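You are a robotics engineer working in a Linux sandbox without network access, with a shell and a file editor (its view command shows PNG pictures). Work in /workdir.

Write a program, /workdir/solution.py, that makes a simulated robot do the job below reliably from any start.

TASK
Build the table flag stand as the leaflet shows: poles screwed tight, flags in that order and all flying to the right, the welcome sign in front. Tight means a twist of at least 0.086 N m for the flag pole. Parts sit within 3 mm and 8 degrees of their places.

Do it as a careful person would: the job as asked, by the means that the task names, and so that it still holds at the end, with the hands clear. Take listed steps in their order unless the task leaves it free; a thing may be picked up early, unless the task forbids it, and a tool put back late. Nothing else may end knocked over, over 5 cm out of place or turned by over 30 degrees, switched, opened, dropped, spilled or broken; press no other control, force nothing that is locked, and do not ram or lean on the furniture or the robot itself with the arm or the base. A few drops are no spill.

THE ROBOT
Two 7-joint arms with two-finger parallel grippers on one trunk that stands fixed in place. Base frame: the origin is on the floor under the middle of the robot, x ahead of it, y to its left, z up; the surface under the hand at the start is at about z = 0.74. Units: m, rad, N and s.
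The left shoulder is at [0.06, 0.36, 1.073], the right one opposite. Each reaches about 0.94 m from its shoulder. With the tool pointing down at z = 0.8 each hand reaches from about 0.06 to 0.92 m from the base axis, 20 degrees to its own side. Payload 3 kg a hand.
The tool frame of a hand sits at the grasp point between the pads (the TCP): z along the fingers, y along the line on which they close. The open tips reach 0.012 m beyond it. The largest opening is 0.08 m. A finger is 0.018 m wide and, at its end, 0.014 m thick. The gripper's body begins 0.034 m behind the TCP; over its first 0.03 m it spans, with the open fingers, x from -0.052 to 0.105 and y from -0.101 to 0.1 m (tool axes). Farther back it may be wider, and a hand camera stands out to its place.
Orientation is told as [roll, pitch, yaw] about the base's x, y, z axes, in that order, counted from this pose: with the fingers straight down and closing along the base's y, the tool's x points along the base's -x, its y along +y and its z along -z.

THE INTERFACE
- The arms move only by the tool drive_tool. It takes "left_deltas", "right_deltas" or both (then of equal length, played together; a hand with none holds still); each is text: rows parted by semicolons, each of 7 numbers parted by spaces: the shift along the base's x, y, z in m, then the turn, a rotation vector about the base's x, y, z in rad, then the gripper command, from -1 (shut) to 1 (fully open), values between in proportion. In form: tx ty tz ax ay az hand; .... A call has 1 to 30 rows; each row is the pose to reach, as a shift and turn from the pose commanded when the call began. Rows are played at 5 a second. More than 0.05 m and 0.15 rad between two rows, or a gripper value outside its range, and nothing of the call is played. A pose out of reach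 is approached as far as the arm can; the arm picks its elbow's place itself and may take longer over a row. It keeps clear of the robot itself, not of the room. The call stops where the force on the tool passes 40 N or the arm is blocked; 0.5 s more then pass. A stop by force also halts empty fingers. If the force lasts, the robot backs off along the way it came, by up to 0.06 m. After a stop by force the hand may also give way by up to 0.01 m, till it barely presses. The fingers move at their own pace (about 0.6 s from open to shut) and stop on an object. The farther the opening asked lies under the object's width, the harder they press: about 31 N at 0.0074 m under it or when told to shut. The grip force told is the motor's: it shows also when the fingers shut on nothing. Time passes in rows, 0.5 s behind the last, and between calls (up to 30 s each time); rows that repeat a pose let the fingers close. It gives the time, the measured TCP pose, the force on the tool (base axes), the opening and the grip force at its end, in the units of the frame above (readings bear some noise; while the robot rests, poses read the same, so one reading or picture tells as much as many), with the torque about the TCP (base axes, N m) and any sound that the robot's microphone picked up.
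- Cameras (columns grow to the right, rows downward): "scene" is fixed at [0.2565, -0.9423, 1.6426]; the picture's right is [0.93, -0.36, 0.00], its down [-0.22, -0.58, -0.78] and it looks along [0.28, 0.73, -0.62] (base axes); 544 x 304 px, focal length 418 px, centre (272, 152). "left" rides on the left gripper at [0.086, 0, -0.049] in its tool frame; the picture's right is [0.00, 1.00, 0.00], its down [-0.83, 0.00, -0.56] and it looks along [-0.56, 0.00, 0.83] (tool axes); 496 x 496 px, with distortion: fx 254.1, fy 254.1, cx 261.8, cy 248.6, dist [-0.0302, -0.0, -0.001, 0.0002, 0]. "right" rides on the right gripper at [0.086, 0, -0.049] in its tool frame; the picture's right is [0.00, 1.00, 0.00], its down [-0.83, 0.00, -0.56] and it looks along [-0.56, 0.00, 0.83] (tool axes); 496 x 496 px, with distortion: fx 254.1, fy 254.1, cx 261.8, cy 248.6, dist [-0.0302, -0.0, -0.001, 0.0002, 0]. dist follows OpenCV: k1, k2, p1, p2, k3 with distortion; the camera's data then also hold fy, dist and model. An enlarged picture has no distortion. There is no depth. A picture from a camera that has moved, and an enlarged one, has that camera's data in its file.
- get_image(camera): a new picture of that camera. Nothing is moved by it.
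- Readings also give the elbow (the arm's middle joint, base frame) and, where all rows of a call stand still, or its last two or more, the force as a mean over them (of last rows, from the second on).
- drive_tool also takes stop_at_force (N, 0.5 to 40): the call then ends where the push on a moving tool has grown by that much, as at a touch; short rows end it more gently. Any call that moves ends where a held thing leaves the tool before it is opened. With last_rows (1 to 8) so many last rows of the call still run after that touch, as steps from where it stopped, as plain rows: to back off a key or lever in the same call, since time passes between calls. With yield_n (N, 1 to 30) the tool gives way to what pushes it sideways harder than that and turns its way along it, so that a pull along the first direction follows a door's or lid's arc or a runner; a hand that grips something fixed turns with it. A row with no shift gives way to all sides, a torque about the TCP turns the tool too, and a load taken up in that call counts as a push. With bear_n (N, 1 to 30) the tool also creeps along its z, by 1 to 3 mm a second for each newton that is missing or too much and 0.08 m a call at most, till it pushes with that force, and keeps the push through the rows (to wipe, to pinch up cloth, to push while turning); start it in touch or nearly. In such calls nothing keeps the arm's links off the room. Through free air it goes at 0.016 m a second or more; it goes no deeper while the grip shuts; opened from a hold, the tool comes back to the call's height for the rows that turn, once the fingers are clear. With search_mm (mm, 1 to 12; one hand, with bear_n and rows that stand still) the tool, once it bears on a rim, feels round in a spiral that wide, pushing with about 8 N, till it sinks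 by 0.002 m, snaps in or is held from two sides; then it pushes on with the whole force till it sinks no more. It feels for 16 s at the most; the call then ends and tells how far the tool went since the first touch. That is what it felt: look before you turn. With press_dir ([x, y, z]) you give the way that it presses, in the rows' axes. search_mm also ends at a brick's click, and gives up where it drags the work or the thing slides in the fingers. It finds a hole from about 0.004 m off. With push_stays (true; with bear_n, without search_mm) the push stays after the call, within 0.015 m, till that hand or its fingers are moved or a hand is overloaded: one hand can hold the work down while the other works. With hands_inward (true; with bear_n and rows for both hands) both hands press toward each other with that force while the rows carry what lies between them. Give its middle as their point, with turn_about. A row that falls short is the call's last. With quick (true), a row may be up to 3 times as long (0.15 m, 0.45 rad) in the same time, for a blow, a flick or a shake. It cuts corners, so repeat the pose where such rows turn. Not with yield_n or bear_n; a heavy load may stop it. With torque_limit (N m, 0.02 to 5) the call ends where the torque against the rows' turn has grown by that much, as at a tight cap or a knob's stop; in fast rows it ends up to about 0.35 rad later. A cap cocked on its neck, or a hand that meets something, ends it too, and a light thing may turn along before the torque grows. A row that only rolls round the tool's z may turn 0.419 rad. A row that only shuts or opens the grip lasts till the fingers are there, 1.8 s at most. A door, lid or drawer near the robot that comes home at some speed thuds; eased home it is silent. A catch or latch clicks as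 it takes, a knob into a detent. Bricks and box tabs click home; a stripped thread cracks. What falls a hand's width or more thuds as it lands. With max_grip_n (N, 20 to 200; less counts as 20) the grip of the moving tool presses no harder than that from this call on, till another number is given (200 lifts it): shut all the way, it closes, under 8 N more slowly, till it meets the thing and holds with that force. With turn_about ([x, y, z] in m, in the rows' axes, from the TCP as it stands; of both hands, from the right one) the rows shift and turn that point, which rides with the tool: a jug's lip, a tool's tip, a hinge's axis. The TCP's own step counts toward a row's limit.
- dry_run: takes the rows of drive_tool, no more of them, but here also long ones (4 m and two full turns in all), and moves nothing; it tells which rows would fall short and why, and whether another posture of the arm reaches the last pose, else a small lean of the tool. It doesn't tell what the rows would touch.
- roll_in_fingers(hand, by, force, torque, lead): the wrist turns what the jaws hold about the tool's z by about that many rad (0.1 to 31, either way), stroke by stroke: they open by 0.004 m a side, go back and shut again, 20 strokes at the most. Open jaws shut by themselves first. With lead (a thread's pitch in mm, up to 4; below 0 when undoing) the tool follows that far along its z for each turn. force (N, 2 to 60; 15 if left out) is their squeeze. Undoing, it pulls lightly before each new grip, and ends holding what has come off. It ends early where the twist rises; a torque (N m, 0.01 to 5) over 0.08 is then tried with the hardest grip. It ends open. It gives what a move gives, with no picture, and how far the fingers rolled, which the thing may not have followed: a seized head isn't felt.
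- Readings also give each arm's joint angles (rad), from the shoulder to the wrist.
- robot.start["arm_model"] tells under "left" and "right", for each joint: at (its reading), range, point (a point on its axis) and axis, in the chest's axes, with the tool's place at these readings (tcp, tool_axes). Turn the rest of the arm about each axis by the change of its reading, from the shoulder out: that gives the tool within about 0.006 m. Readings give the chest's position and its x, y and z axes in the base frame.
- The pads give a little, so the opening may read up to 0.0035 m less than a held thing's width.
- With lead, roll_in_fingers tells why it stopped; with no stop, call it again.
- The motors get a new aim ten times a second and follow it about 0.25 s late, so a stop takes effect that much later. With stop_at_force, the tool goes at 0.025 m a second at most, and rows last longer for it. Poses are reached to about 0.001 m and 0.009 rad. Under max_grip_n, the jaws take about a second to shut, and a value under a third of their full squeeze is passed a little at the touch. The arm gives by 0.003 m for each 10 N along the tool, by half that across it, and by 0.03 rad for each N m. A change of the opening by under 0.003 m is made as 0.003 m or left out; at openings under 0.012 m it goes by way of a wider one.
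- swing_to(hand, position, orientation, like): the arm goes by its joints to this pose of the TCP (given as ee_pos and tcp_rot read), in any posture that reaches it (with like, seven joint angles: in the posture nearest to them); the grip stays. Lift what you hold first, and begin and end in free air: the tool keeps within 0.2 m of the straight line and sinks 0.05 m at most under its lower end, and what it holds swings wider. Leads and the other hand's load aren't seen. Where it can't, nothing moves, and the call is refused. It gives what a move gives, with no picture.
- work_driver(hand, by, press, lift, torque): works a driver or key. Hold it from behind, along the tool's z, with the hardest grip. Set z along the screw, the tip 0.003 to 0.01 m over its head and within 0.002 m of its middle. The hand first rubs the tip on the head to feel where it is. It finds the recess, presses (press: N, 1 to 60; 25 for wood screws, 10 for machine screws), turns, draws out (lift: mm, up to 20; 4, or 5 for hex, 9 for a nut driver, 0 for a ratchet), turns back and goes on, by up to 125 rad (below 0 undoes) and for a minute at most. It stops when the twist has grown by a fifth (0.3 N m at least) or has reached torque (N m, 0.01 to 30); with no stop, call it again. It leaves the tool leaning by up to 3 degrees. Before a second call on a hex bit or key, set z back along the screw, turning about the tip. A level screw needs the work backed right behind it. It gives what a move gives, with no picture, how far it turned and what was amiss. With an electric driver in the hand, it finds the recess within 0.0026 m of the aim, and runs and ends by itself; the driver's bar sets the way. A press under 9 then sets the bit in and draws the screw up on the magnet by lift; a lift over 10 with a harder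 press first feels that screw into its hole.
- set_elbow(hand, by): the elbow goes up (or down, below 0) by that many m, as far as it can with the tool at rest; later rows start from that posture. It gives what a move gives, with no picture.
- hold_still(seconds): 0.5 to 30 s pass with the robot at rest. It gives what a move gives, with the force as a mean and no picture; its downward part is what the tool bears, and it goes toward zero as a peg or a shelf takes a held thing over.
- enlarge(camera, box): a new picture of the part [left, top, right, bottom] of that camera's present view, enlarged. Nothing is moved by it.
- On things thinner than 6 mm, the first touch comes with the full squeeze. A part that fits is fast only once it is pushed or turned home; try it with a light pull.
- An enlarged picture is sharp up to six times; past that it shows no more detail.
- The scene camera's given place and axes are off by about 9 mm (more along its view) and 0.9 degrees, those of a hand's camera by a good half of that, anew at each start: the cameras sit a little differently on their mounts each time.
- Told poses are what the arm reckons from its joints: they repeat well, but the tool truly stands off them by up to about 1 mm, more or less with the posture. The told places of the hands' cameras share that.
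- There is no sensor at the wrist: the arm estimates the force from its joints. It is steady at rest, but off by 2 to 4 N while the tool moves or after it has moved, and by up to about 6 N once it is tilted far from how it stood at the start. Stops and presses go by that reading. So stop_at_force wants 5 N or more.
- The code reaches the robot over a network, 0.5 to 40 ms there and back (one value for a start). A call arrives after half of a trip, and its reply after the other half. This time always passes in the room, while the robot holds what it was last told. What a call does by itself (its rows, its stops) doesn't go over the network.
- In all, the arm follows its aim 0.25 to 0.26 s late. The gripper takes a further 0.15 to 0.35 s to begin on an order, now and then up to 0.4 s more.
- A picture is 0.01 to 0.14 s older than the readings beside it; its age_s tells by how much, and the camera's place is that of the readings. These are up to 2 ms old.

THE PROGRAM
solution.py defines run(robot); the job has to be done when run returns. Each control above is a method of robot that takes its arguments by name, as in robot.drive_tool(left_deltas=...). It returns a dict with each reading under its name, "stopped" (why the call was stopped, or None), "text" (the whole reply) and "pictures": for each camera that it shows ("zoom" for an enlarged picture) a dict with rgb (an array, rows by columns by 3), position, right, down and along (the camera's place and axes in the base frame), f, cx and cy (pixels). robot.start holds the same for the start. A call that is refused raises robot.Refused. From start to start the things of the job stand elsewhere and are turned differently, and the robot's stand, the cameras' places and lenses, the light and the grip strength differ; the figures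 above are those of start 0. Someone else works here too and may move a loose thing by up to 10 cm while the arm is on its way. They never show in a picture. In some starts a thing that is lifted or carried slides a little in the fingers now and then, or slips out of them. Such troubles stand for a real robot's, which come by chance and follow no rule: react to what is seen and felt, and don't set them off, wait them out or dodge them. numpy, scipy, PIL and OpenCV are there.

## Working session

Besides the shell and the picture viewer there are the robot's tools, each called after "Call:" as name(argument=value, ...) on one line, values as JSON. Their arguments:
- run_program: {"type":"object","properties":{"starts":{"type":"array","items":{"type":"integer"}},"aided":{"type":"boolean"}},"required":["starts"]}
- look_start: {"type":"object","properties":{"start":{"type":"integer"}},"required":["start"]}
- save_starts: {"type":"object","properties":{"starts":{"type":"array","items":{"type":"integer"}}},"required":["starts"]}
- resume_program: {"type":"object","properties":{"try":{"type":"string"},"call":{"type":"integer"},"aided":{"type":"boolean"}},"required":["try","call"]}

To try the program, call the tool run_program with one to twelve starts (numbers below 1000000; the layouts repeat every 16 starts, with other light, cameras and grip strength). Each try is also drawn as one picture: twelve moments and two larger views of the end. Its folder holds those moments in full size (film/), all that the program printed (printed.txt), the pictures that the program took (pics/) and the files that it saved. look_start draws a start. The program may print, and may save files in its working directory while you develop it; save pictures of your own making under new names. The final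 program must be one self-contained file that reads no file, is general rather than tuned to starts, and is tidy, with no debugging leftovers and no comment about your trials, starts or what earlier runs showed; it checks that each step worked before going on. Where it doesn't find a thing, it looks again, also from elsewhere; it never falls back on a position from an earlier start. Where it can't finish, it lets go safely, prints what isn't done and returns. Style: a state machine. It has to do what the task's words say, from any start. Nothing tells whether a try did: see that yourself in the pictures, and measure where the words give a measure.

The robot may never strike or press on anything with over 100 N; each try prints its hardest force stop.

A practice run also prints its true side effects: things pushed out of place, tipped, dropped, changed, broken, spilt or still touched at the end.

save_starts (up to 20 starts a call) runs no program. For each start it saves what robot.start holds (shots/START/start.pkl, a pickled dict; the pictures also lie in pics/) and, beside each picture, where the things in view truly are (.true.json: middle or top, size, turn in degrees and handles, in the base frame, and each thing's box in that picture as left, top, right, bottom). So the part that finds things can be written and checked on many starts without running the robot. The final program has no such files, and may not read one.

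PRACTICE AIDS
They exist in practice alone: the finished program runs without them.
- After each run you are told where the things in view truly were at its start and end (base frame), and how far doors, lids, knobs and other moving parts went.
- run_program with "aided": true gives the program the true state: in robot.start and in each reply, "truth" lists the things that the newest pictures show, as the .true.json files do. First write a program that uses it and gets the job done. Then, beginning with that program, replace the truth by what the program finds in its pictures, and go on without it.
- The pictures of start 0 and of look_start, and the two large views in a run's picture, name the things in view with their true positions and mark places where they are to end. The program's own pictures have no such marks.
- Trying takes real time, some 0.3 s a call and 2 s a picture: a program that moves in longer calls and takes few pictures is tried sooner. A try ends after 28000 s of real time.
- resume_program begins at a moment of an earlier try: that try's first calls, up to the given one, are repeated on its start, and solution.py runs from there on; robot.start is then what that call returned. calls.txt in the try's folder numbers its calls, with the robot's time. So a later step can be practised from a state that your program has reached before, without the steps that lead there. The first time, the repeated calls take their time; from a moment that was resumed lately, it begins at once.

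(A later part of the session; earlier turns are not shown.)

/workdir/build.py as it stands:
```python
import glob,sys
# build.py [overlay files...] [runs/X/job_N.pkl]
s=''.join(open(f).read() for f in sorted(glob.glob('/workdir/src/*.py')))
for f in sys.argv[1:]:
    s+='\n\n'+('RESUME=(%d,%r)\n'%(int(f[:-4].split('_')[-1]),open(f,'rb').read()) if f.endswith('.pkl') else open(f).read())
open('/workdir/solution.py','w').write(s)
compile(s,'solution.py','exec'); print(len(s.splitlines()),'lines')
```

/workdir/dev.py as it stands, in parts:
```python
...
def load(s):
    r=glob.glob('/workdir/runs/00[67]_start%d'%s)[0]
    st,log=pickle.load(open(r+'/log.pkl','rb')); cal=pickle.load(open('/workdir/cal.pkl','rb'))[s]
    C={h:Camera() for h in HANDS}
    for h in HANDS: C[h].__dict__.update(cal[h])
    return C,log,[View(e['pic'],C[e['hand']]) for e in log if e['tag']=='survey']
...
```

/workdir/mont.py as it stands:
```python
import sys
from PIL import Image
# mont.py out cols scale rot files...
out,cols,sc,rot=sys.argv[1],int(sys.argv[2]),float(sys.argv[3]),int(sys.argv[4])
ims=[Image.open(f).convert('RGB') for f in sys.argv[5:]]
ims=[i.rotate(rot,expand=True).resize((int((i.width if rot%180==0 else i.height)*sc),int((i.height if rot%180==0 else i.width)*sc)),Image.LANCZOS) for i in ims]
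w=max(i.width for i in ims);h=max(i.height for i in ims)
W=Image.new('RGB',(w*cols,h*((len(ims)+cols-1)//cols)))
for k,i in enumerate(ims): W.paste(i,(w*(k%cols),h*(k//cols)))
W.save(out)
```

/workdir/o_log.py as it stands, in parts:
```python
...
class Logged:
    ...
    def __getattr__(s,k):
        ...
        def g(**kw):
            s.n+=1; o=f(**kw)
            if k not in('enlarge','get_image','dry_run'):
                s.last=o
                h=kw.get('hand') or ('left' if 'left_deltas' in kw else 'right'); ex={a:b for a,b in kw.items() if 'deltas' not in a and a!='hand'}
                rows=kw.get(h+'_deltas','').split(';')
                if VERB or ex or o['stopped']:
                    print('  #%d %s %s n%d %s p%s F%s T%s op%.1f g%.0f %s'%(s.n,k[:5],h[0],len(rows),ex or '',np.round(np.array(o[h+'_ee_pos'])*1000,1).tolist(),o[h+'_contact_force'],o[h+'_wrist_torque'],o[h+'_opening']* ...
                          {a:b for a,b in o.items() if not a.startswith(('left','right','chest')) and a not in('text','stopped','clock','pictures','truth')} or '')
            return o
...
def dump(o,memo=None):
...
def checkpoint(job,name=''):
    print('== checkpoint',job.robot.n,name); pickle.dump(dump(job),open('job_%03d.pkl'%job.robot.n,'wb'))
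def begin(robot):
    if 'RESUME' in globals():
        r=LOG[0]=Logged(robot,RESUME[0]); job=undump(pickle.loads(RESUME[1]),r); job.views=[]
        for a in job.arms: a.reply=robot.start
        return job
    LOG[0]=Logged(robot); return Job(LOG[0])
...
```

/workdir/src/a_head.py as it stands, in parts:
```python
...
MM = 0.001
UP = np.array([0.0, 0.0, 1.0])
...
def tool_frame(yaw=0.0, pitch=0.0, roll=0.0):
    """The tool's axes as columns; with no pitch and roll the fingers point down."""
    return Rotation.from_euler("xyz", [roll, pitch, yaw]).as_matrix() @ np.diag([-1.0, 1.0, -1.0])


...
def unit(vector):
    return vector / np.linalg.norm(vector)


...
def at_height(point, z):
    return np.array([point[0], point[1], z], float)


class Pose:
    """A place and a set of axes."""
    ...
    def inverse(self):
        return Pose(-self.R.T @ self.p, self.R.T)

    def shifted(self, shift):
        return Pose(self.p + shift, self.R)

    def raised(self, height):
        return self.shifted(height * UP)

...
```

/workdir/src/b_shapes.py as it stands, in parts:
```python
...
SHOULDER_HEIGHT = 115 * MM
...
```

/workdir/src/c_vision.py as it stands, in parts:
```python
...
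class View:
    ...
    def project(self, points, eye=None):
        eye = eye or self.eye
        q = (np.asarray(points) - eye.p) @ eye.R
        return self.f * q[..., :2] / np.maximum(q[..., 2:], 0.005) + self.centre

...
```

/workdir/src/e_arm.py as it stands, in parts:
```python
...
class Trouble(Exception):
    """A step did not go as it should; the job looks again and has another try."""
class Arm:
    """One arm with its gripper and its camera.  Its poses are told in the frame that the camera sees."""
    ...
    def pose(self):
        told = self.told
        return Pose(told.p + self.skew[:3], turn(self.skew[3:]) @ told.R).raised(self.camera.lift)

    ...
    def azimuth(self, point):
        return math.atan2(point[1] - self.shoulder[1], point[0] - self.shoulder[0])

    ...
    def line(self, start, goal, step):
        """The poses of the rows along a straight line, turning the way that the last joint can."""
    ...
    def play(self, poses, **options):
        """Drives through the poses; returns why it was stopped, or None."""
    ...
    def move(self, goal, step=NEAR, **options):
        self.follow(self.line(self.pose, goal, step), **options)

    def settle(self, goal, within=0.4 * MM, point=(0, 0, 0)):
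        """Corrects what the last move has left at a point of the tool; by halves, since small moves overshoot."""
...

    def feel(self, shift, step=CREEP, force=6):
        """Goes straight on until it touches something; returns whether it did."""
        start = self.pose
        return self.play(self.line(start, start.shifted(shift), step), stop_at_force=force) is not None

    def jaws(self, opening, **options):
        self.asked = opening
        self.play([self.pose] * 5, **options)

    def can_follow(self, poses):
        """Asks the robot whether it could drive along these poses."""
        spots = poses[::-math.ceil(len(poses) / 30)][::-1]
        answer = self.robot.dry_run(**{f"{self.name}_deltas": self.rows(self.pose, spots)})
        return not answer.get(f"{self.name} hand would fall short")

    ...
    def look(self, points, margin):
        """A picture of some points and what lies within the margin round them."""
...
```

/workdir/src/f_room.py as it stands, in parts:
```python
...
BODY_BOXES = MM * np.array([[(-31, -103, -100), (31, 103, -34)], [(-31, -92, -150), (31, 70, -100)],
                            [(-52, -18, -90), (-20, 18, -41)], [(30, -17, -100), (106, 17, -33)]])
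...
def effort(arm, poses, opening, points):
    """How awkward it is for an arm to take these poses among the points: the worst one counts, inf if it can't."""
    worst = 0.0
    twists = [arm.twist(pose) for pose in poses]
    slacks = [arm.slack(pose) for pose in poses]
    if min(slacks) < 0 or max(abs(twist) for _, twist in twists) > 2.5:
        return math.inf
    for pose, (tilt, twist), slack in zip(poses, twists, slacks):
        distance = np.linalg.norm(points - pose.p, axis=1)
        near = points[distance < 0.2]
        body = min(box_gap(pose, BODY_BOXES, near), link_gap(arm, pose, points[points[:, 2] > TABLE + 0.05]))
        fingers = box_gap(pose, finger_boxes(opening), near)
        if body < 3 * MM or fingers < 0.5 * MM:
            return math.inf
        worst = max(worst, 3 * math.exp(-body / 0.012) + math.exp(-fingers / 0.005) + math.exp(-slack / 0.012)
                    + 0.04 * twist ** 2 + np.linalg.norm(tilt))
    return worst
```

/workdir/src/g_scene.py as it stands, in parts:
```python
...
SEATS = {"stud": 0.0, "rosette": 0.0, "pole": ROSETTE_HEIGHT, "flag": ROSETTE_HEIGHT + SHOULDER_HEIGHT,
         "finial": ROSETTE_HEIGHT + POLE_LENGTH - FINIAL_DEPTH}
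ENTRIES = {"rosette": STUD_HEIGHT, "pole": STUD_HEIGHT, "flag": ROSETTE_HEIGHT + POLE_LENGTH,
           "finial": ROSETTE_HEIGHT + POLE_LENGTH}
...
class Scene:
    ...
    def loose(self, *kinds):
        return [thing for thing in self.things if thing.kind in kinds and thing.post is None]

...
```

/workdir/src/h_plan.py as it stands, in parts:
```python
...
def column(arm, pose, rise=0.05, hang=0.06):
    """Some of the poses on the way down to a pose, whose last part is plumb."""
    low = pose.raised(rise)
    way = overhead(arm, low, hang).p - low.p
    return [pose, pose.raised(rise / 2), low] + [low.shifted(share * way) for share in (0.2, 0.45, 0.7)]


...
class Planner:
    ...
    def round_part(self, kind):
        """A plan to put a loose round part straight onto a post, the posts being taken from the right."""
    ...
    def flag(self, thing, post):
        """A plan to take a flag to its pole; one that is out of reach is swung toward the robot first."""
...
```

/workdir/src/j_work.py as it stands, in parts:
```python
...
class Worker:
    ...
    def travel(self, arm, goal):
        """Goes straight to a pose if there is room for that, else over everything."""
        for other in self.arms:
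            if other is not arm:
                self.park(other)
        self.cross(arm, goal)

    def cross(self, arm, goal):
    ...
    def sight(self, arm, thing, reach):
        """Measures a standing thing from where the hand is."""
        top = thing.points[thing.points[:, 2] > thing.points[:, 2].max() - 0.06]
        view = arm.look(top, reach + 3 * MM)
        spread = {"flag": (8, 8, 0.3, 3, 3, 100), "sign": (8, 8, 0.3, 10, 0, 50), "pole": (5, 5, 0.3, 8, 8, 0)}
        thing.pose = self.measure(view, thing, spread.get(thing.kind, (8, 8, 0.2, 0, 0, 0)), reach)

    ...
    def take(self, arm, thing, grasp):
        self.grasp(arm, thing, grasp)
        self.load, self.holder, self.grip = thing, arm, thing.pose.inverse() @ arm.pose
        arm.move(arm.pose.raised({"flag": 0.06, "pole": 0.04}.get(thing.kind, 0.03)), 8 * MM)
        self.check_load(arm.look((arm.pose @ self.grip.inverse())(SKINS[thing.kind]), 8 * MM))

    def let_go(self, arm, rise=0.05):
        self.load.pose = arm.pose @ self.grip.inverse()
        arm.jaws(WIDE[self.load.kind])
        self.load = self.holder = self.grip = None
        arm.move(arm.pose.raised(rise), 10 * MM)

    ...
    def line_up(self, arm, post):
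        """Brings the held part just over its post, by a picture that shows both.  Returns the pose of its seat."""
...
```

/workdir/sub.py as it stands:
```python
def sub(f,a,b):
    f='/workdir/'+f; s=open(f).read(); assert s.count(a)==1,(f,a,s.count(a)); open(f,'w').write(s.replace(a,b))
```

View /workdir/v/a.png

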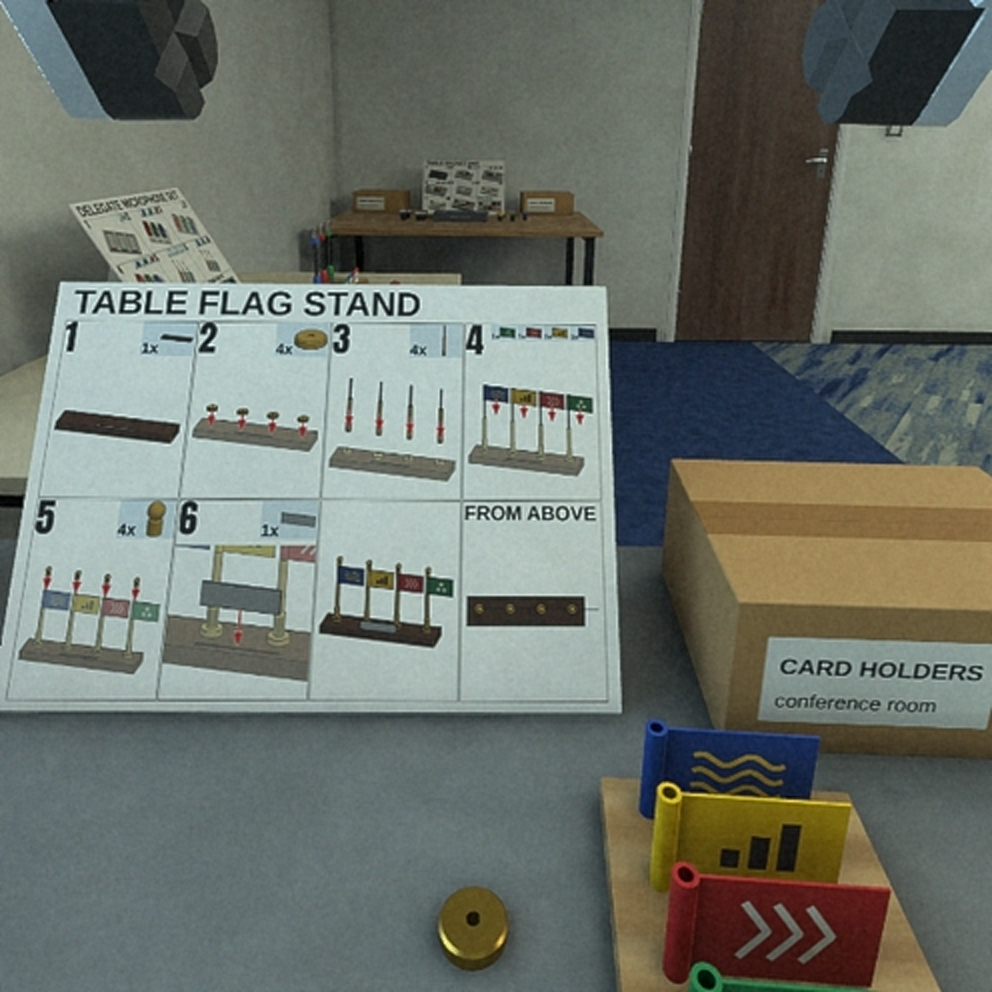

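```bash
cd /workdir; python - <<'E'
from sub import sub
s=open('src/j_work.py').read()
s+='''
    def height_over(self, arm, seat):
        return (arm.pose @ self.grip.inverse()).p[2] - seat.p[2]

    def thread_on(self, arm, post):
        """Gets the held part's hole onto its post.  Returns the pose of its seat."""
        kind = self.load.kind
        entry = ENTRIES[kind] - SEATS[kind]
        for attempt in range(3):
            seat = self.line_up(arm, post)
            arm.feel(-8 * MM * UP)
            if self.height_over(arm, seat) > entry - 4 * MM:
                arm.play([arm.pose] * 6, bear_n=5, **({"search_mm": 3} if attempt else {}))
            if self.height_over(arm, seat) < entry - 4 * MM:
                return seat
            arm.move(arm.pose.raised(20 * MM))
        raise Trouble(f"the {kind} does not go onto its post")

    def leave_on(self, arm, post, seat):
        part = self.load
        self.let_go(arm)
        part.post, part.pose = post, seat

    def screw_down(self, arm, pole):
        """Spins a pole down its thread by its tip."""
        for _ in range(3):
            arm.reply = self.robot.roll_in_fingers(hand=arm.name, by=31, force=30, torque=0.1, lead=1.0)
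            print(arm.reply["stopped"], arm.reply["fingers rolled"])
            if arm.reply["stopped"]:
                break

    def wrench(self, arm, pole):
        """Tightens a pole by its thick shaft, where the fingers have twice the lever, until they slip."""
        stroke = self.planner.wrench_stroke(arm, pole)
        arm.asked = 30 * MM
        outside = stroke[0].shifted(-0.06 * unit(at_height(stroke[0].R[:, 2], 0)))
        self.travel(arm, outside)
        for _ in range(2):
            arm.move(stroke[0], 10 * MM)
            arm.settle(stroke[0], 0.6 * MM)
            arm.jaws(0.0)
            arm.play([Pose(arm.pose.p, pose.R @ stroke[0].R.T @ arm.pose.R) for pose in stroke])
            arm.jaws(30 * MM)
        arm.move(stroke[0], 10 * MM)
        arm.move(outside)
'''
open('src/j_work.py','w').write(s)
s=open('src/h_plan.py').read()
s+='''
    def wrench_stroke(self, arm, pole):
        """The poses of a tightening stroke, with the tool leaning far enough for its body to pass the pole's tip."""
        point, points = pole.pose.p + (SHOULDER_HEIGHT - 12 * MM) * UP, self.scene.points(pole)
        rated = []
        for yaw in arm.azimuth(point) + np.radians(np.arange(-90, 121, 15)):
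            stroke = [Pose(point, tool_frame(yaw - angle, -1.1)) for angle in np.arange(0, 0.41, 0.05)]
            outside = stroke[0].shifted(-0.06 * unit(at_height(stroke[0].R[:, 2], 0)))
            cost = effort(arm, stroke[::4] + column(arm, outside), 30 * MM, points)
            rated.append((cost + 0.3 * abs(yaw - 0.2 - arm.azimuth(point)), stroke))
        for cost, stroke in sorted(rated, key=lambda pair: pair[0]):
            if cost < math.inf and arm.can_follow(arm.line(arm.pose, stroke[0], Arm.TRAVEL) + stroke):
                return stroke
        raise Trouble("there is no room to tighten a pole")
'''
open('src/h_plan.py','w').write(s)
sub('src/f_room.py','if min(slacks) < 0 or','if min(slacks) < 0 or max(slacks) > 0.45 or')
sub('src/e_arm.py','force=6)','force=7)')
E
cat > o_x.py <<'E'
def run(robot):
    global VERB
    job=begin(robot); sc=job.scene; VERB=False
    for _ in range(4):
        p=job.planner.round_part('pole'); arm=p.arm; print('plan',p.cost,p.arm.name,p.post,p.thing.pose.p)
        job.take(p.arm,p.thing,p.grasp)
        seat=job.thread_on(arm,p.post); print('height',job.height_over(arm,seat))
        job.screw_down(arm,p.thing)
        job.leave_on(arm,p.post,seat)
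        job.sight(arm,p.thing,0.004)
        job.wrench(arm,p.thing)
        checkpoint(job)
    VERB=True
    for post,colour in ((3,'green'),(2,'red')):
        f=next(t for t in sc.loose('flag') if t.colour==colour)
        p=job.planner.flag(f,post); arm=p.arm; print('plan',p.cost,p.arm.name,p.swing,(f.pose.inverse()@p.grasp).p)
        job.take(arm,f,p.grasp)
        seat=job.thread_on(arm,post)
        arm.feel((0.0005-job.height_over(arm,seat))*UP,0.003)
        job.leave_on(arm,post,seat)
        job.sight(arm,f,0.004); checkpoint(job)
E
python build.py o_log.py o_x.py runs/011_start4/job_146.pkl
```

```text
1388 lines
```

Call:
resume_program(try="011_start4", call=146)

```text
start 4: the program ran to its end; ended at 1011 s after 177 calls; force stops 0; side effects: none; picture: runs/019_start4/film.png
truly, at the start (base frame, m): weighted flag base middle [0.508, 0.063, 0.764], turned -94.0 degrees; rosette middle [0.769, 0.058, 0.744], turned 90.0 degrees; table flag middle [0.82, -0.078, 0.784], turned -94.0 degrees; ball finial middle [0.637, -0.221, 0.755], turned -29.0 degrees; rosette middle [0.64, 0.57, 0.744], turned -47.0 degrees; table flag middle [0.78, -0.075, 0.784], turned -94.0 degrees; ball finial middle [0.581, -0.193, 0.755], turned 134.0 degrees; rosette middle [0.534, 0.409, 0.744], turned 35.0 degrees; table flag middle [0.74, -0.073, 0.784], turned -94.0 degrees; ball finial middle [0.731, -0.234, 0.755], turned 157.0 degrees; rosette middle [0.386, 0.277, 0.744], turned 59.0 degrees; table flag middle [0.7, -0.07, 0.784], turned -94.0 degrees; ball finial middle [0.451, -0.266, 0.755], turned 25.0 degrees; welcome sign middle [0.655, -0.073, 0.764], turned -94.0 degrees; flag pole middle [0.66, 0.457, 0.839], turned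 98.0 degrees; flag pole middle [0.729, 0.466, 0.839], turned 98.0 degrees
truly, at the end (base frame, m): weighted flag base middle [0.508, 0.064, 0.764], turned -94.0 degrees; rosette middle [0.506, -0.086, 0.774], turned 120.0 degrees; table flag middle [0.82, -0.077, 0.784], turned -94.0 degrees; ball finial middle [0.637, -0.221, 0.755], turned -29.0 degrees; rosette middle [0.525, 0.213, 0.774], turned -47.0 degrees; table flag middle [0.78, -0.075, 0.784], turned -94.0 degrees; ball finial middle [0.581, -0.193, 0.755], turned 134.0 degrees; rosette middle [0.519, 0.114, 0.774], turned -25.0 degrees; table flag middle [0.51, -0.026, 0.921], turned -94.0 degrees; ball finial middle [0.731, -0.234, 0.755], turned 157.0 degrees; rosette middle [0.513, 0.013, 0.774], turned 53.0 degrees; table flag middle [0.503, -0.126, 0.921], turned -95.0 degrees; welcome sign middle [0.655, -0.072, 0.764], turned -94.0 degrees; flag pole middle [0.506, -0.087, 0.871], turned 21.0 degrees; flag pole middle [0.526, 0.213, 0.871], turned 54.0 degrees; flag pole middle [0.513, 0.013, 0.871], turned -8.0 degrees
ose now lies on the row's line, as far along as the tool got {'stopped in row 11 (right hand)': "the force on the tool changed by as much as was asked; the commanded pose now lies on the row's line, as far along as the tool got"}
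  #300 drive r n5  p[505.5, -85.2, 982.5] F[0.3, -0.7, -0.3] T[0.11, -0.02, 0.02] op23.8 g0  
  #301 drive r n6  p[505.3, -85.4, 1032.2] F[0.7, -1.7, 0.0] T[0.09, 0.06, -0.03] op23.8 g0  
  fit_302_24 q0.95 d[1.78 1.26 0.03] r[  1.   1. -16.]
== checkpoint 302 
plan 1.032614397455053 right 0.0 [0.   0.   0.05]
  #303 drive r n22  p[741.7, -33.5, 862.8] F[0.0, 0.3, 0.7] T[-0.1, 0.03, -0.15] op23.8 g0  
  fit_304_25 q0.99 d[0.08 1.12 0.12] r[  1.  -0. -12.]
  #305 drive r n4  p[742.4, -34.0, 831.1] F[0.1, -1.0, -0.7] T[0.02, -0.07, -0.03] op23.8 g0  
  #306 drive r n6 {'stop_at_force': 10} p[742.9, -34.1, 807.9] F[-0.7, -1.6, -2.0] T[0.13, -0.14, 0.02] op23.8 g0  
  #307 drive r n2  p[742.8, -32.9, 808.3] F[-1.6, -2.6, 0.0] T[0.32, -0.24, -0.13] op23.8 g0  
  #308 drive r n2  p[742.7, -33.1, 808.2] F[-1.4, -2.8, 0.3] T[0.34, -0.22, -0.13] op23.8 g0  
  #309 drive r n5  p[743.0, -33.4, 807.9] F[-0.3, -2.0, -1.6] T[0.15, -0.06, -0.1] op11.0 g38  
  #310 drive r n9  p[742.9, -33.5, 867.5] F[2.3, -0.7, -0.4] T[0.1, 0.17, -0.03] op11.0 g37  
  fit_311_26 q0.81 d[-0.64 -0.06 -0.04] r[-5.  1.  2.]
  #312 drive r n20  p[483.4, 13.5, 1035.3] F[1.4, -0.5, -0.9] T[0.05, 0.19, -0.12] op11.0 g37  
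  fit_313_27 q0.95 d[-0.51 -0.14 -0.48] r[-4.  2.  3.]
  fit_313_28 q1.00 d[-0.05 -0.17 -0.  ] r[ 0. -0.  0.]
  #314 drive r n6  p[513.9, 12.5, 1017.5] F[-0.8, -1.4, 0.1] T[0.09, -0.09, 0.02] op11.0 g37  
  #315 drive r n2  p[513.9, 12.6, 1017.6] F[-0.9, -1.2, -0.2] T[0.08, -0.11, 0.02] op11.0 g36  
  #316 drive r n2  p[512.8, 12.1, 1017.6] F[0.8, -0.3, -0.8] T[0.09, 0.06, 0.0] op11.0 g37  
  #317 drive r n2  p[513.2, 13.3, 1016.7] F[0.4, -2.1, 0.9] T[0.22, 0.01, -0.09] op11.0 g37  
  #318 drive r n2  p[513.8, 12.1, 1016.9] F[0.5, -1.1, 0.1] T[0.03, -0.01, -0.15] op11.0 g37  
  #319 drive r n8 {'stop_at_force': 7} p[513.3, 12.2, 1009.2] F[-1.9, -0.1, 0.3] T[0.02, -0.16, 0.06] op11.0 g36  
  #320 drive r n22 {'stop_at_force': 7} p[512.8, 12.8, 945.3] F[-0.5, -2.1, 1.3] T[0.12, -0.1, 0.1] op11.0 g37  
  #321 drive r n5  p[512.7, 12.8, 945.3] F[-0.4, -2.2, 1.3] T[0.13, -0.09, 0.11] op23.8 g0  
  #322 drive r n6  p[513.2, 12.4, 995.8] F[1.3, 0.1, -1.9] T[-0.09, 0.05, -0.02] op23.8 g0  
  fit_323_29 q0.93 d[ 0.82 -0.68  0.09] r[3. 0. 2.]
== checkpoint 323
```

```bash
cd /workdir; sed -i "s/o\['stopped'\] or ''),/(o['stopped'] or '')[:60]),/; s/if not a.startswith(('left','right','chest'))/if not a.startswith(('left','right','chest','stopped'))/" o_log.py; cut -c1-210 runs/019_start4/printed.txt | head -78; python mont.py v/a.png 4 0.7 0 runs/019_start4/fit_{28,29,30,31,32}*.jpg
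```

```text
plan 0.5261509059579543 left 3 [0.66 0.46 0.75]
  fit_149_0 q0.99 d[0.24 2.76 0.05] r[7. 6. 0.]
  #151 drive l n9 {'stop_at_force': 10} p[660.2, 457.0, 915.7] F[0.1, -0.8, -1.2] T[0.05, 0.07, 0.03] op26.4 g0  
  fit_154_1 q0.97 d[ 0.14  0.47 -0.08] r[-0. -5.  0.]
  fit_157_2 q0.96 d[-0.34  0.11  0.32] r[3. 3. 0.]
  fit_157_3 q0.99 d[-0.05  0.59 -0.  ] r[-0.  0. -0.]
  #163 drive l n8 {'stop_at_force': 7} p[506.3, -87.5, 952.4] F[-1.3, 0.1, -2.6] T[-0.03, -0.04, 0.16] op5.5 g37  
height 0.0035700430564483687
  #164 roll_ l n1 {'by': 31, 'force': 30, 'torque': 0.1, 'lead': 1.0} p[506.4, -87.6, 948.7] F[0.7, -0.5, -0.8] T[-0.09, 0.14, 0.08] op12.5 g0  {'fingers rolled': 18.85, 'strokes': 7}
None 18.85
  #165 roll_ l n1 {'by': 31, 'force': 30, 'torque': 0.1, 'lead': 1.0} p[506.6, -87.3, 947.5] F[0.8, -2.0, 0.2] T[0.12, 0.08, -0.03] op12.5 g0 the twist at the wrist rose to the torque asked for {'fingers rolled
the twist at the wrist rose to the torque asked for 6.615
  fit_168_4 q0.98 d[-1.25 -0.3   0.12] r[ 2. 10. -0.]
== checkpoint 180 
plan 0.30411680604206026 left 2 [0.67 0.39 0.75]
  fit_183_5 q0.99 d[0.73 1.86 0.03] r[ 1.  5. -0.]
  #185 drive l n9 {'stop_at_force': 10} p[668.9, 388.0, 915.8] F[0.8, -0.4, 0.4] T[-0.09, 0.13, 0.06] op26.1 g0  
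  fit_188_6 q0.93 d[ 0.63  0.4  -0.86] r[ 1. -3. -0.]
  fit_191_7 q0.93 d[-0.43  0.06  0.25] r[ 2. -0. -0.]
  fit_191_8 q0.97 d[ 0.1   0.66 -0.  ] r[ 0.  0. -0.]
  #197 drive l n8 {'stop_at_force': 7} p[512.8, 12.6, 952.6] F[2.4, 0.2, 1.2] T[-0.03, 0.15, -0.05] op5.5 g37  
height 0.004823971023761087
  #198 roll_ l n1 {'by': 31, 'force': 30, 'torque': 0.1, 'lead': 1.0} p[513.3, 13.5, 948.3] F[1.2, 0.6, -0.4] T[-0.21, 0.22, 0.01] op12.5 g0  {'fingers rolled': 18.85, 'strokes': 7}
None 18.85
  #199 roll_ l n1 {'by': 31, 'force': 30, 'torque': 0.1, 'lead': 1.0} p[513.6, 13.3, 947.5] F[-0.9, -0.7, -2.8] T[-0.04, -0.06, 0.1] op12.5 g0 the twist at the wrist rose to the torque asked for {'fingers rolle
the twist at the wrist rose to the torque asked for 6.632
  fit_202_9 q1.00 d[-0.38  0.66  0.07] r[4. 3. 0.]
== checkpoint 216 
plan 0.3026108108727249 left 1 [0.74 0.39 0.75]
  fit_219_10 q0.99 d[1.15 3.52 0.07] r[ 6.  7. -0.]
  #221 drive l n9 {'stop_at_force': 10} p[739.2, 397.0, 916.1] F[1.2, -0.5, -0.5] T[-0.03, 0.16, 0.05] op26.1 g0  
  fit_225_11 q0.96 d[ 0.2  -0.16 -0.15] r[-1. -2. -0.]
  fit_228_12 q0.91 d[-1.56  0.1  -0.76] r[ 0. 10.  0.]
  fit_228_13 q0.95 d[ 0.14  0.17 -0.  ] r[-0.  0. -0.]
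  #230 drive l n8 {'stop_at_force': 7} p[520.2, 112.9, 952.1] F[0.1, -0.9, -2.4] T[-0.03, -0.17, 0.05] op5.5 g38  
height 0.004809885471218078
  #231 roll_ l n1 {'by': 31, 'force': 30, 'torque': 0.1, 'lead': 1.0} p[520.3, 112.9, 948.4] F[0.9, -2.0, -0.9] T[0.12, 0.1, -0.01] op12.5 g0  {'fingers rolled': 18.5, 'strokes': 7}
None 18.5
  #232 roll_ l n1 {'by': 31, 'force': 30, 'torque': 0.1, 'lead': 1.0} p[520.4, 112.7, 947.0] F[1.3, 0.4, -1.5] T[-0.18, 0.16, 0.05] op12.5 g0 the twist at the wrist rose to the torque asked for {'fingers rolled
the twist at the wrist rose to the torque asked for 6.37
  fit_235_14 q1.00 d[-0.89  0.59  0.11] r[ 6.  6. -0.]
== checkpoint 248 
plan 0.03259534565913574 left 0 [0.73 0.46 0.75]
  fit_251_15 q1.00 d[-0.03  2.74  0.07] r[3. 8. 0.]
  #253 drive l n9 {'stop_at_force': 10} p[729.7, 466.2, 915.6] F[0.0, -0.2, -1.8] T[0.0, -0.02, 0.08] op26.1 g0  
  fit_256_16 q0.95 d[ 0.56 -0.01 -0.11] r[ 1. -2.  0.]
  fit_259_17 q0.93 d[-1.85  0.13 -0.95] r[ 1. 11.  0.]
  fit_259_18 q0.97 d[-0.08  0.64 -0.  ] r[-0.  0.  0.]
  #261 drive l n8 {'stop_at_force': 7} p[526.8, 212.2, 952.3] F[1.0, -2.3, 0.5] T[-0.02, -0.11, -0.03] op5.5 g37  
height 0.004615880522541027
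  #262 roll_ l n1 {'by': 31, 'force': 30, 'torque': 0.1, 'lead': 1.0} p[526.3, 213.0, 951.0] F[-0.6, -0.4, -0.9] T[-0.13, -0.04, 0.01] op12.5 g0  {'fingers rolled': 18.151, 'strokes': 7}
None 18.151
  #263 roll_ l n1 {'by': 31, 'force': 30, 'torque': 0.1, 'lead': 1.0} p[527.0, 212.6, 949.7] F[-0.1, -2.1, -2.2] T[0.09, 0.0, 0.0] op12.5 g0 the twist at the wrist rose to the torque asked for {'fingers rolled'
the twist at the wrist rose to the torque asked for 7.243
  fit_266_19 q1.00 d[-1.26 -0.83  0.13] r[-3. 10. -0.]
== checkpoint 279 
plan 0.4822539997817979 right 0.0 [0.   0.   0.05]
  #280 drive l n22  p[346.1, 369.0, 1151.9] F[-1.4, -0.8, -1.2] T[-0.04, -0.26, -0.01] op30.2 g0  
  #281 drive l n8  p[299.8, 400.1, 1180.1] F[-0.1, -0.9, -0.9] T[0.02, -0.15, 0.01] op30.2 g0  
  #282 drive r n22  p[505.4, -210.9, 1016.9] F[0.3, -3.4, -1.1] T[0.32, -0.01, -0.03] op23.8 g0  
  #283 drive r n22  p[701.9, -30.3, 862.6] F[-0.3, -0.1, 1.5] T[0.08, -0.04, 0.0] op23.8 g0  
  #284 drive r n1  p[701.9, -30.4, 862.7] F[-0.2, -0.1, 1.3] T[0.07, -0.03, 0.0] op23.8 g0  
  fit_285_20 q0.99 d[-0.2   1.2   0.11] r[  0.  -0. -13.]
  #286 drive r n4  p[703.0, -30.8, 830.5] F[-1.0, 1.1, 0.6] T[-0.12, -0.14, -0.02] op23.8 g0  
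  #287 drive r n6 {'stop_at_force': 10} p[703.1, -30.9, 807.3] F[-0.1, -0.2, -1.2] T[-0.02, 0.01, -0.09] op23.8 g0  
  #288 drive r n5  p[703.1, -31.0, 807.3] F[-0.1, -0.3, -1.4] T[0.0, 0.0, -0.08] op11.0 g37  
  #289 drive r n9  p[702.6, -30.6, 867.8] F[1.0, 0.9, -0.7] T[-0.05, 0.02, -0.03] op11.0 g37  
  fit_290_21 q0.88 d[ 0.4  -0.15  0.23] r[-1. -3.  0.]
  #291 drive r n18  p[536.7, -89.0, 1035.4] F[-0.5, -1.8, 2.2] T[0.35, -0.01, 0.04] op11.0 g37  
  fit_292_22 q0.93 d[-0.43 -0.02  0.79] r[ -2. -14.  -2.]
  fit_292_23 q0.95 d[-0.66  0.26  0.  ] r[ 0. -0. -0.]
  #293 drive r n6  p[505.3, -85.1, 1018.6] F[0.3, -1.8, -0.6] T[0.17, -0.03, -0.04] op11.0 g37  
  #294 drive r n2  p[505.4, -85.2, 1018.7] F[0.4, -1.7, -0.4] T[0.16, -0.02, -0.04] op11.0 g36  
  #295 drive r n2  p[504.8, -86.2, 1017.9] F[1.3, -1.1, 0.8] T[0.13, 0.08, -0.03] op11.0 g37  
  #296 drive r n2  p[504.8, -86.2, 1017.9] F[1.2, -0.9, 1.1] T[0.11, 0.08, -0.03] op11.0 g37  
  #297 drive r n2  p[505.0, -85.2, 1017.8] F[1.0, -0.6, -2.2] T[-0.03, 0.0, -0.07] op11.0 g37  
  #298 drive r n8 {'stop_at_force': 7} p[505.6, -85.8, 1010.4] F[-1.3, -0.1, 0.0] T[0.05, -0.2, -0.04] op11.0 g37  
  #299 drive r n22 {'stop_at_force': 7} p[505.8, -86.2, 982.6] F[0.4, -2.6, -0.3] T[0.14, -0.11, -0.12] op11.0 g37 stopped in row 11 (right hand): the force on the tool changed by as much as was asked; the comm
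```

View /workdir/v/a.png

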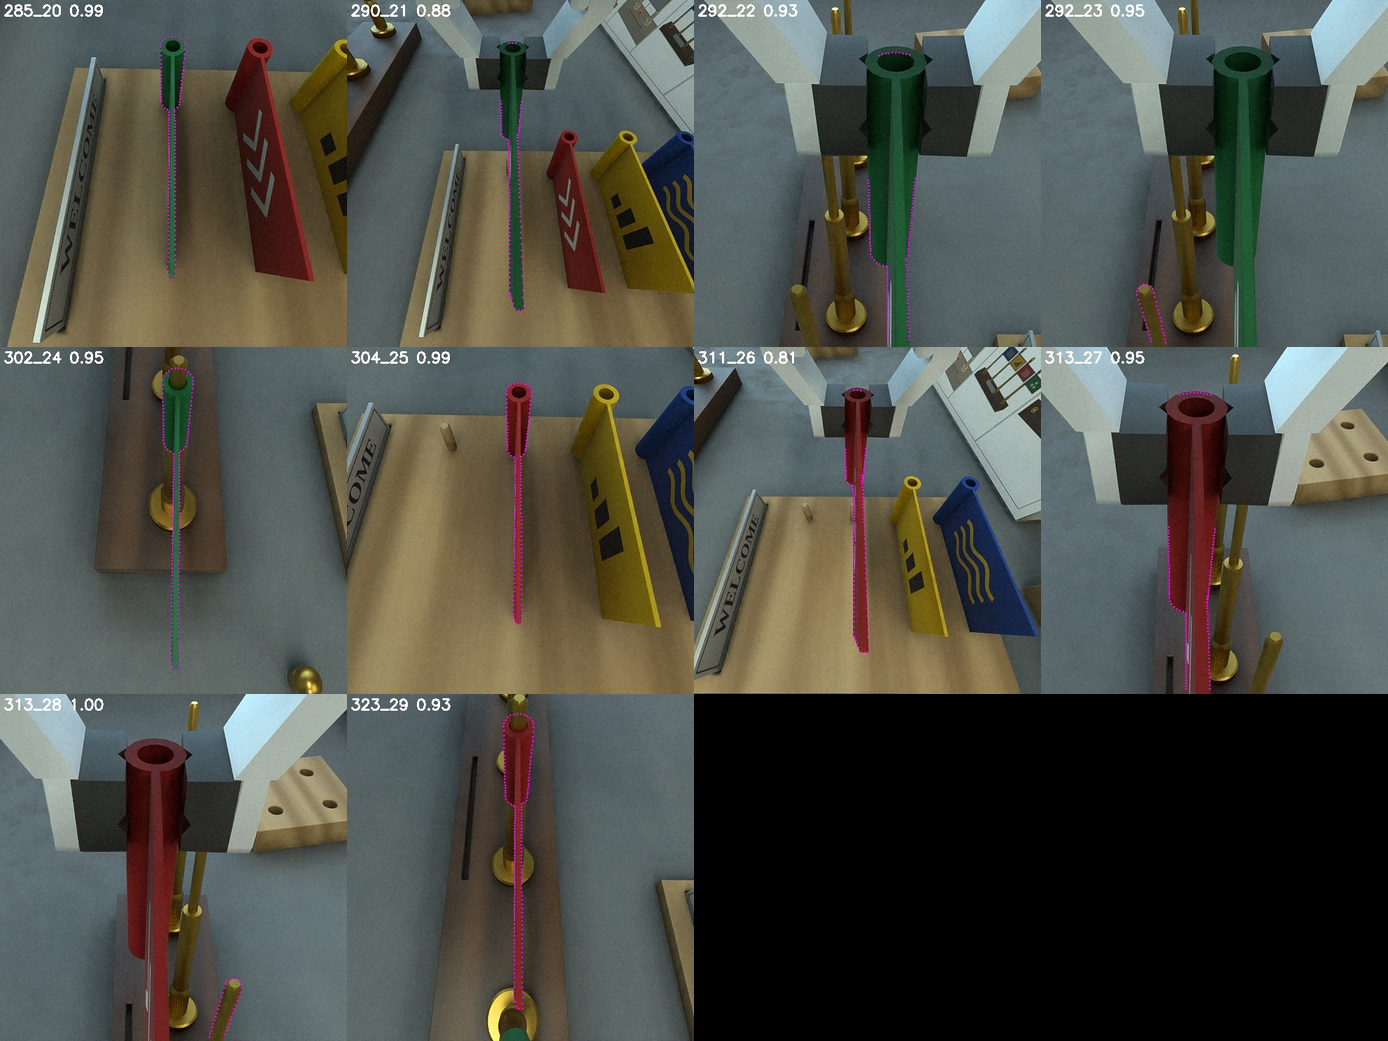

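```bash
cd /workdir; cat t9.py t10.py; cat tr.py; python - <<'E'
import pickle,glob,numpy as np
for s in range(16):
    import json
    f=glob.glob('shots/%d/pics/*scene.true.json'%s)
    T=json.load(open(f[0])); T=T if isinstance(T,list) else T.get('things',T)
    fl=[(t['centre'][:2],t['yaw']) for t in T if t['name']=='table flag']; b=[(t['centre'][:2],t['yaw']) for t in T if 'base' in t['name']]
    print(s,'base',b,'flags',max(fl) if fl else None,len(fl))
E
```

```text
from dev import *
import os,copy
class R0: pass
def scene_of(s):
    f='v/scene%d.pkl'%s
    if not os.path.exists(f):
        C,log,V=load(s); r=R0(); r.start={}; j=Job(r); j.views=V; j.map_table()
        pickle.dump((j.scene.clutter,[(t.kind,t.pose.__dict__,t.colour,t.post) for t in j.scene.things]),open(f,'wb'))
    cl,T=pickle.load(open(f,'rb')); sc=Scene(); sc.clutter=cl; sc.things=[Thing(k,Pose(**p),c,po) for k,p,c,po in T]; return sc
if __name__=='__main__':
  for s in [int(a) for a in sys.argv[1:]]:
    sc=scene_of(s); r=R0(); r.start={}; arms=[Arm(r,h) for h in HANDS]; P=Planner(sc,arms); out=[]; t0=time.time()
    def stage(things):
        p=P.bring_nearer(things)
        if p.cost==math.inf: out.append('STAGEFAIL'); return False
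        out.append('stage%s(%s %.1f t%.0f %.2f,%.2f>%.2f,%.2f)'%(p.thing.kind[:3],p.arm.name[0],p.cost,math.degrees(p.grasp.lean),*p.thing.pose.p[:2],*p.spot[:2])); p.thing.pose=Pose(p.spot); return True
    def rounds(kind):
        for _ in range(9):
            if not sc.empty_posts(kind): return
            p=P.round_part(kind)
            if p.cost>6:
                if kind=='pole' or not stage(sc.loose(kind)): out.append('FAIL'+kind); return
                continue
            out.append('%s%d%s%.1f'%(kind[:2],p.post,p.arm.name[0].upper(),p.cost-(0 if kind=='pole' else 4*p.thing.pose.p[1]))); p.thing.post=p.post; p.thing.pose=sc.seat(kind,p.post)
    rounds('rosette')
    for _ in range(4):
        h=P.hemmed_in()
        if not h or not stage(h): break
    rounds('pole')
    for c,post in (('green',3),('red',2),('yellow',1),('blue',0)):
        t=[t for t in sc.things if t.colour==c][0]; p=P.flag(t,post)
        if p.cost==math.inf: out.append('FAIL'+c)
        else:
            g=(t.pose@Pose((0,0,0),yawed(p.swing))).inverse()@p.grasp; d=P.delivery(p.arm,'flag',g,post)[1]@g.inverse()
            out.append('%s%s%.1f(x%.0f t%.0f sw%.0f pl%.0f)'%(c[:1],p.arm.name[0].upper(),p.cost,g.p[0]*1000,math.degrees(g.lean),math.degrees(p.swing),math.degrees(wrap(d.yaw-sc.find('base').pose.yaw))))
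        t.post=post; t.pose=sc.seat('flag',post)
    rounds('finial')
    print(s,*out,'%.0fs'%(time.time()-t0),flush=True)
from t9 import *
def why(arm,poses,opening,sc,left):
    o=[]
    for p in poses:
        g=[]
        for t in sc.things+[None]:
            if t in left: continue
            pts=sc.clutter if t is None else t.points; n='clutter' if t is None else t.kind+str(t.post)
            g+=[(box_gap(p,BODY_BOXES,pts),'B'+n),(link_gap(arm,p,pts),'L'+n),(box_gap(p,finger_boxes(opening),pts)+0.005,'F'+n)]
        g=min(g); o.append('sl%.0f tw%.1f %s %.0f'%(arm.slack(p)*1000,arm.twist(p)[1],g[1],g[0]*1000))
    return ' | '.join(o)
if __name__=='__main__':
    r=R0(); r.start={}; L,R=arms=[Arm(r,h) for h in HANDS]
    sc=scene_of(6); P=Planner(sc,arms)
    for k in('rosette','pole'):
        for i,t in enumerate(sc.loose(k)): t.post=i; t.pose=sc.seat(k,i)
    for c,post in (('green',3),('red',2),('yellow',1)):
        t=[t for t in sc.things if t.colour==c][0]; t.post=post; t.pose=sc.seat('flag',post)
    t=sc.loose('flag')[0]; g=Pose([0.07,0,0.052],tool_frame(0,0.52))
    print(why(R,column(R,t.pose@Pose((0,0,0),yawed(-1.25))@g,0.06),0.024,sc,[t]))
    print(why(R,column(R,sc.seat('flag',0).raised(0.008)@Pose((0,0,0),yawed(-1.05))@g,0.092),0.024,sc,[x for x in sc.things if x.post==0]))
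    sc=scene_of(10); t=max(sc.loose('finial'),key=lambda t:t.pose.p[0])
    for pitch,yaw in((30,195),(45,195),(45,180),(60,195),(-30,15),(-45,15)):
        print(pitch,why(R,column(R,Pose(t.pose.p,yawed(math.radians(yaw)))@round_grip('finial',math.radians(pitch))),0.032,sc,[t]))
import json,pickle,sys
def things(s):
    T={}
    for c in ['scene','left','right']:
        for t in json.load(open(f'shots/{s}/pics/000_{c}.true.json'))['things']:
            T[(t['name'],tuple(t['centre']))]=t
    return [T[k] for k in sorted(T)]
if __name__=='__main__':
  for s in range(16):
    d=pickle.load(open(f'shots/{s}/start.pkl','rb'))
    print('==',s,d['left_ee_pos'],d['right_ee_pos'],d['left_tcp_rot'],d['right_tcp_rot'],d['chest position'])
    by={}
    for t in things(s): by.setdefault(t['name'],[]).append(t)
    for n,l in by.items():
        print('  ',n,set(tuple(t['size']) for t in l),' '.join('(%.3f %.3f %.3f|%d)'%(*t['centre'],t['yaw']) for t in l))
0 base [([0.588, 0.048], -87.0)] flags ([0.893, -0.121], -98.0) 4
1 base [([0.615, 0.15], -90.0)] flags ([0.842, -0.154], -89.0) 4
2 base [([0.565, 0.05], -90.0)] flags ([0.676, -0.258], -94.0) 4
3 base [([0.565, 0.05], -90.0)] flags ([0.825, -0.207], -92.0) 4
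4 base [([0.508, 0.063], -94.0)] flags ([0.82, -0.078], -94.0) 4
5 base [([0.529, 0.207], -99.0)] flags ([0.815, 0.03], -81.0) 4
6 base [([0.615, 0.2], -90.0)] flags ([0.86, -0.065], -90.0) 4
7 base [([0.623, 0.214], -89.0)] flags ([0.858, -0.062], -88.0) 4
8 base [([0.565, 0.1], -90.0)] flags ([0.821, -0.168], -92.0) 4
9 base [([0.648, 0.109], -85.0)] flags ([0.8, -0.179], -89.0) 4
10 base [([0.423, -0.127], 101.0)] flags ([0.812, -0.25], -92.0) 4
11 base [([0.56, 0.063], -89.0)] flags ([0.822, -0.231], -89.0) 4
12 base [([0.491, 0.195], 67.0)] flags ([0.819, -0.099], -90.0) 4
13 base [([0.618, 0.259], -93.0)] flags ([0.819, -0.022], -93.0) 4
14 base [([0.517, 0.092], -21.0)] flags ([0.773, -0.125], -91.0) 4
15 base [([0.565, -0.05], -90.0)] flags ([0.822, -0.296], -87.0) 4
```

```bash
cd /workdir; (python t9.py 0 1 2 3 4 5 6 > v/o1.txt &  python t9.py 8 9 10 12 13 14 15 > v/o2.txt; wait); cat v/o1.txt v/o2.txt
```

```text
0 ro3R1.4 ro2L1.6 stageros(l 1.6 t15 0.80,0.25>0.41,-0.00) ro1R1.3 stageros(l 2.0 t30 0.72,0.23>0.41,-0.00) ro0L1.3 stagefin(r 0.2 t0 0.70,-0.29>0.38,-0.00) stagefin(r 0.6 t0 0.69,0.07>0.47,-0.00) stagefin(l 0.7 t0 0.79,0.08>0.38,0.09) po3L0.4 po2L0.3 po1L0.3 po0L0.0 gR0.6(x0 t0 sw0 pl0) rR4.6(x30 t0 sw-72 pl30) yR4.9(x70 t0 sw-72 pl-90) bR6.7(x50 t15 sw-55 pl-90) fi3R0.2 fi2L0.5 fi1L1.2 fi0L1.2 45s
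1 ro3L1.8 ro2L1.8 ro1L1.4 ro0L1.5 stagefin(l 0.8 t15 0.80,0.09>0.38,-0.00) po3L0.4 po2L0.3 po1L0.3 po0L0.1 gR0.5(x0 t0 sw0 pl0) rR1.3(x0 t0 sw0 pl0) yR4.9(x30 t0 sw-72 pl-60) bR7.1(x50 t45 sw-72 pl-90) fi3R0.5 fi2R0.4 fi1L0.3 fi0L0.3 29s
2 ro3R1.9 ro2L1.6 ro1L1.7 ro0R2.0 stagefin(l 0.2 t0 0.76,0.09>0.38,-0.00) stagefin(l 0.6 t0 0.65,-0.01>0.44,-0.00) po3L0.5 po2L0.3 po1L0.3 po0L0.0 gR0.5(x0 t0 sw0 pl0) rL4.5(x70 t0 sw-55 pl0) yR3.0(x0 t0 sw-72 pl0) bR2.6(x0 t0 sw0 pl0) fi3R0.2 fi2L0.5 fi1L0.4 fi0L0.3 43s
3 ro3R1.7 ro2L1.5 ro1L1.7 ro0L2.1 stagefin(l 0.7 t0 0.69,-0.06>0.38,-0.00) po3L0.4 po2L0.3 po1L0.3 po0L0.0 gR2.1(x0 t0 sw0 pl0) rR1.0(x0 t0 sw0 pl0) yR2.2(x0 t0 sw-72 pl0) bR4.8(x70 t0 sw-72 pl-90) fi3R0.2 fi2R0.3 fi1R0.4 fi0L0.2 34s
4 ro3L1.5 ro2R1.3 ro1L1.2 ro0L1.3 stagefin(r 0.4 t0 0.64,-0.22>0.38,-0.00) stagefin(r 0.3 t0 0.58,-0.19>0.38,0.09) po3L0.5 po2L0.3 po1L0.3 po0L0.0 gR0.5(x0 t0 sw0 pl0) rR1.0(x0 t0 sw0 pl0) yR2.8(x0 t0 sw-72 pl0) bL4.6(x70 t15 sw-72 pl0) fi3R0.2 fi2R0.3 fi1L0.5 fi0L0.3 45s
5 ro3L1.5 ro2L1.2 ro1L1.8 stageros(r 2.5 t15 0.81,-0.13>0.38,-0.00) ro0L1.4 stagefin(l 0.4 t0 0.69,0.15>0.38,-0.00) stagefin(r 0.5 t0 0.51,-0.04>0.38,0.09) po3L0.5 po2L0.3 po1L0.3 po0L0.0 gR0.6(x0 t0 sw0 pl0) rL0.9(x0 t0 sw0 pl0) yL1.9(x0 t0 sw0 pl0) bL3.5(x70 t0 sw-72 pl0) fi3R0.3 fi2R0.7 fi1L0.5 fi0L0.4 39s
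6 ro3L1.2 ro2L1.4 ro1L1.7 ro0L1.3 po3L0.5 po2L0.3 po1L0.3 po0L0.0 gR1.2(x0 t0 sw0 pl0) rR2.2(x0 t0 sw0 pl0) yL4.5(x70 t0 sw-72 pl0) bR7.7(x70 t45 sw-72 pl-60) fi3R0.2 fi2L0.2 fi1L0.2 fi0L1.2 20s
8 ro3R1.8 ro2L1.9 ro1L2.5 ro0L1.8 stagefin(l 0.3 t0 0.71,0.07>0.44,-0.00) po3L0.5 po2L0.3 po1L0.3 po0L0.0 gR1.7(x0 t0 sw0 pl0) rR1.0(x0 t0 sw0 pl0) yR2.3(x0 t0 sw-72 pl0) bR5.5(x70 t0 sw-72 pl-90) fi3R0.6 fi2L0.6 fi1L0.4 fi0L0.3 34s
9 ro3L1.3 ro2L1.8 stageros(l 2.1 t30 0.80,0.00>0.38,-0.00) ro1L1.2 stageros(l 2.1 t15 0.79,0.37>0.38,-0.00) ro0L1.5 stagefin(r 2.9 t15 0.74,-0.06>0.38,-0.00) po3L0.4 po2L0.3 po1L0.3 po0L0.0 gR0.5(x0 t0 sw0 pl0) rL5.9(x70 t15 sw-72 pl0) FAILyellow bR6.8(x30 t15 sw-72 pl-60) fi3R0.6 fi2R0.7 fi1L0.2 fi0L0.2 32s
10 ro3R1.2 ro2L1.3 ro1L1.2 stageros(l 1.9 t30 0.82,0.02>0.53,-0.00) ro0L1.3 STAGEFAIL po3L0.5 po2L0.3 po1L0.4 po0L0.2 gR1.8(x0 t0 sw0 pl30) rR2.0(x0 t0 sw0 pl30) yR1.9(x0 t0 sw0 pl30) bR0.9(x0 t0 sw0 pl0) fi3R0.3 fi2R0.5 fi1R0.4 STAGEFAIL FAILfinial 30s
12 ro3L1.8 ro2L1.1 ro1L1.5 ro0L3.2 stagefin(l 0.5 t0 0.68,0.28>0.38,-0.12) po3L0.4 po2L0.3 po1L0.3 po0L0.1 gL1.1(x0 t0 sw0 pl0) rR2.0(x0 t0 sw0 pl-30) yR3.3(x50 t0 sw-72 pl0) bR4.4(x70 t0 sw-72 pl0) fi3L0.4 fi2R0.3 fi1R0.2 fi0L0.5 31s
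13 ro3L1.8 ro2L1.3 ro1L2.2 stageros(l 1.6 t15 0.86,0.37>0.38,-0.00) ro0L1.3 stagefin(l 1.1 t0 0.75,0.09>0.38,-0.00) stagefin(l 1.3 t15 0.88,0.22>0.47,-0.00) po3L0.5 po2L0.3 po1L0.3 po0L0.0 gR0.5(x0 t0 sw0 pl0) rL1.3(x0 t0 sw0 pl0) yL1.7(x0 t0 sw0 pl0) bL3.9(x70 t0 sw-72 pl0) fi3R0.7 fi2L0.4 fi1L0.2 fi0L0.5 28s
14 ro3L1.2 ro2L1.9 ro1L1.5 stageros(l 1.0 t15 0.71,0.28>0.38,-0.00) ro0R1.2 stagefin(l 2.2 t0 0.75,-0.00>0.38,-0.06) po3L0.5 po2L0.3 po1L0.3 po0L0.0 gR0.6(x0 t0 sw0 pl0) rR1.1(x0 t0 sw0 pl0) yR1.2(x0 t0 sw0 pl0) bR2.7(x0 t0 sw-35 pl0) fi3R0.7 fi2R0.3 fi1R0.6 fi0L1.9 31s
15 ro3R1.3 ro2R1.8 ro1L1.3 ro0R2.1 stagefin(r 0.5 t0 0.65,0.05>0.38,-0.00) stagefin(l 0.5 t0 0.65,-0.06>0.44,-0.00) po3L0.7 po2L0.3 po1L0.3 po0L0.0 gR1.9(x0 t0 sw0 pl0) rR1.0(x0 t0 sw0 pl0) yR1.1(x0 t0 sw0 pl0) bR3.6(x0 t0 sw-55 pl0) fi3R0.6 fi2R0.3 fi1L0.4 fi0L0.3 36s
```

```bash
cd /workdir; cat > o_x.py <<'E'
def run(robot):
    global VERB
    job=begin(robot); sc=job.scene; L,R=job.arms
    R.asked=0.01
    job.cross(R,Pose([0.5,-0.2,1.25],tool_frame()))
    for k,yaw in enumerate((math.pi/2,0)):
        R.move(Pose([0.5,-0.2,1.25],tool_frame(yaw)))
        # left camera looks level along -y
        if k==0:
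            g=Pose([0.5,0.14,1.40],tool_frame(-math.pi/2,-0.97))
            L.move(g,0.04)
        v=L.look(R.pose([0,0,-0.11]),0.17)
        im=v.rgb[...,::-1].copy()
        for lo,hi in BODY_BOXES:
            c=np.array(list(itertools.product(*zip(lo,hi)))); h=cv2.convexHull(v.project(R.pose(c)).astype(np.int32)); cv2.polylines(im,[h],True,(255,0,255),1)
        for z in range(0,260,20):
            for y in range(-100,101,20):
                p=R.pose(MM*np.array([0,y,-z] if k==0 else [y,0,-z])); cv2.circle(im,tuple(np.round(v.project(p)).astype(int)),2 if y==0 or z==100 else 1,(0,0,255),-1)
        cv2.imwrite('hand%d.png'%k,im[::-1,::-1]); pickle.dump(dump((v,R.pose)),open('hand%d.pkl'%k,'wb'))
E
python build.py o_log.py o_x.py runs/019_start4/job_323.pkl
```

```text
1386 lines
```

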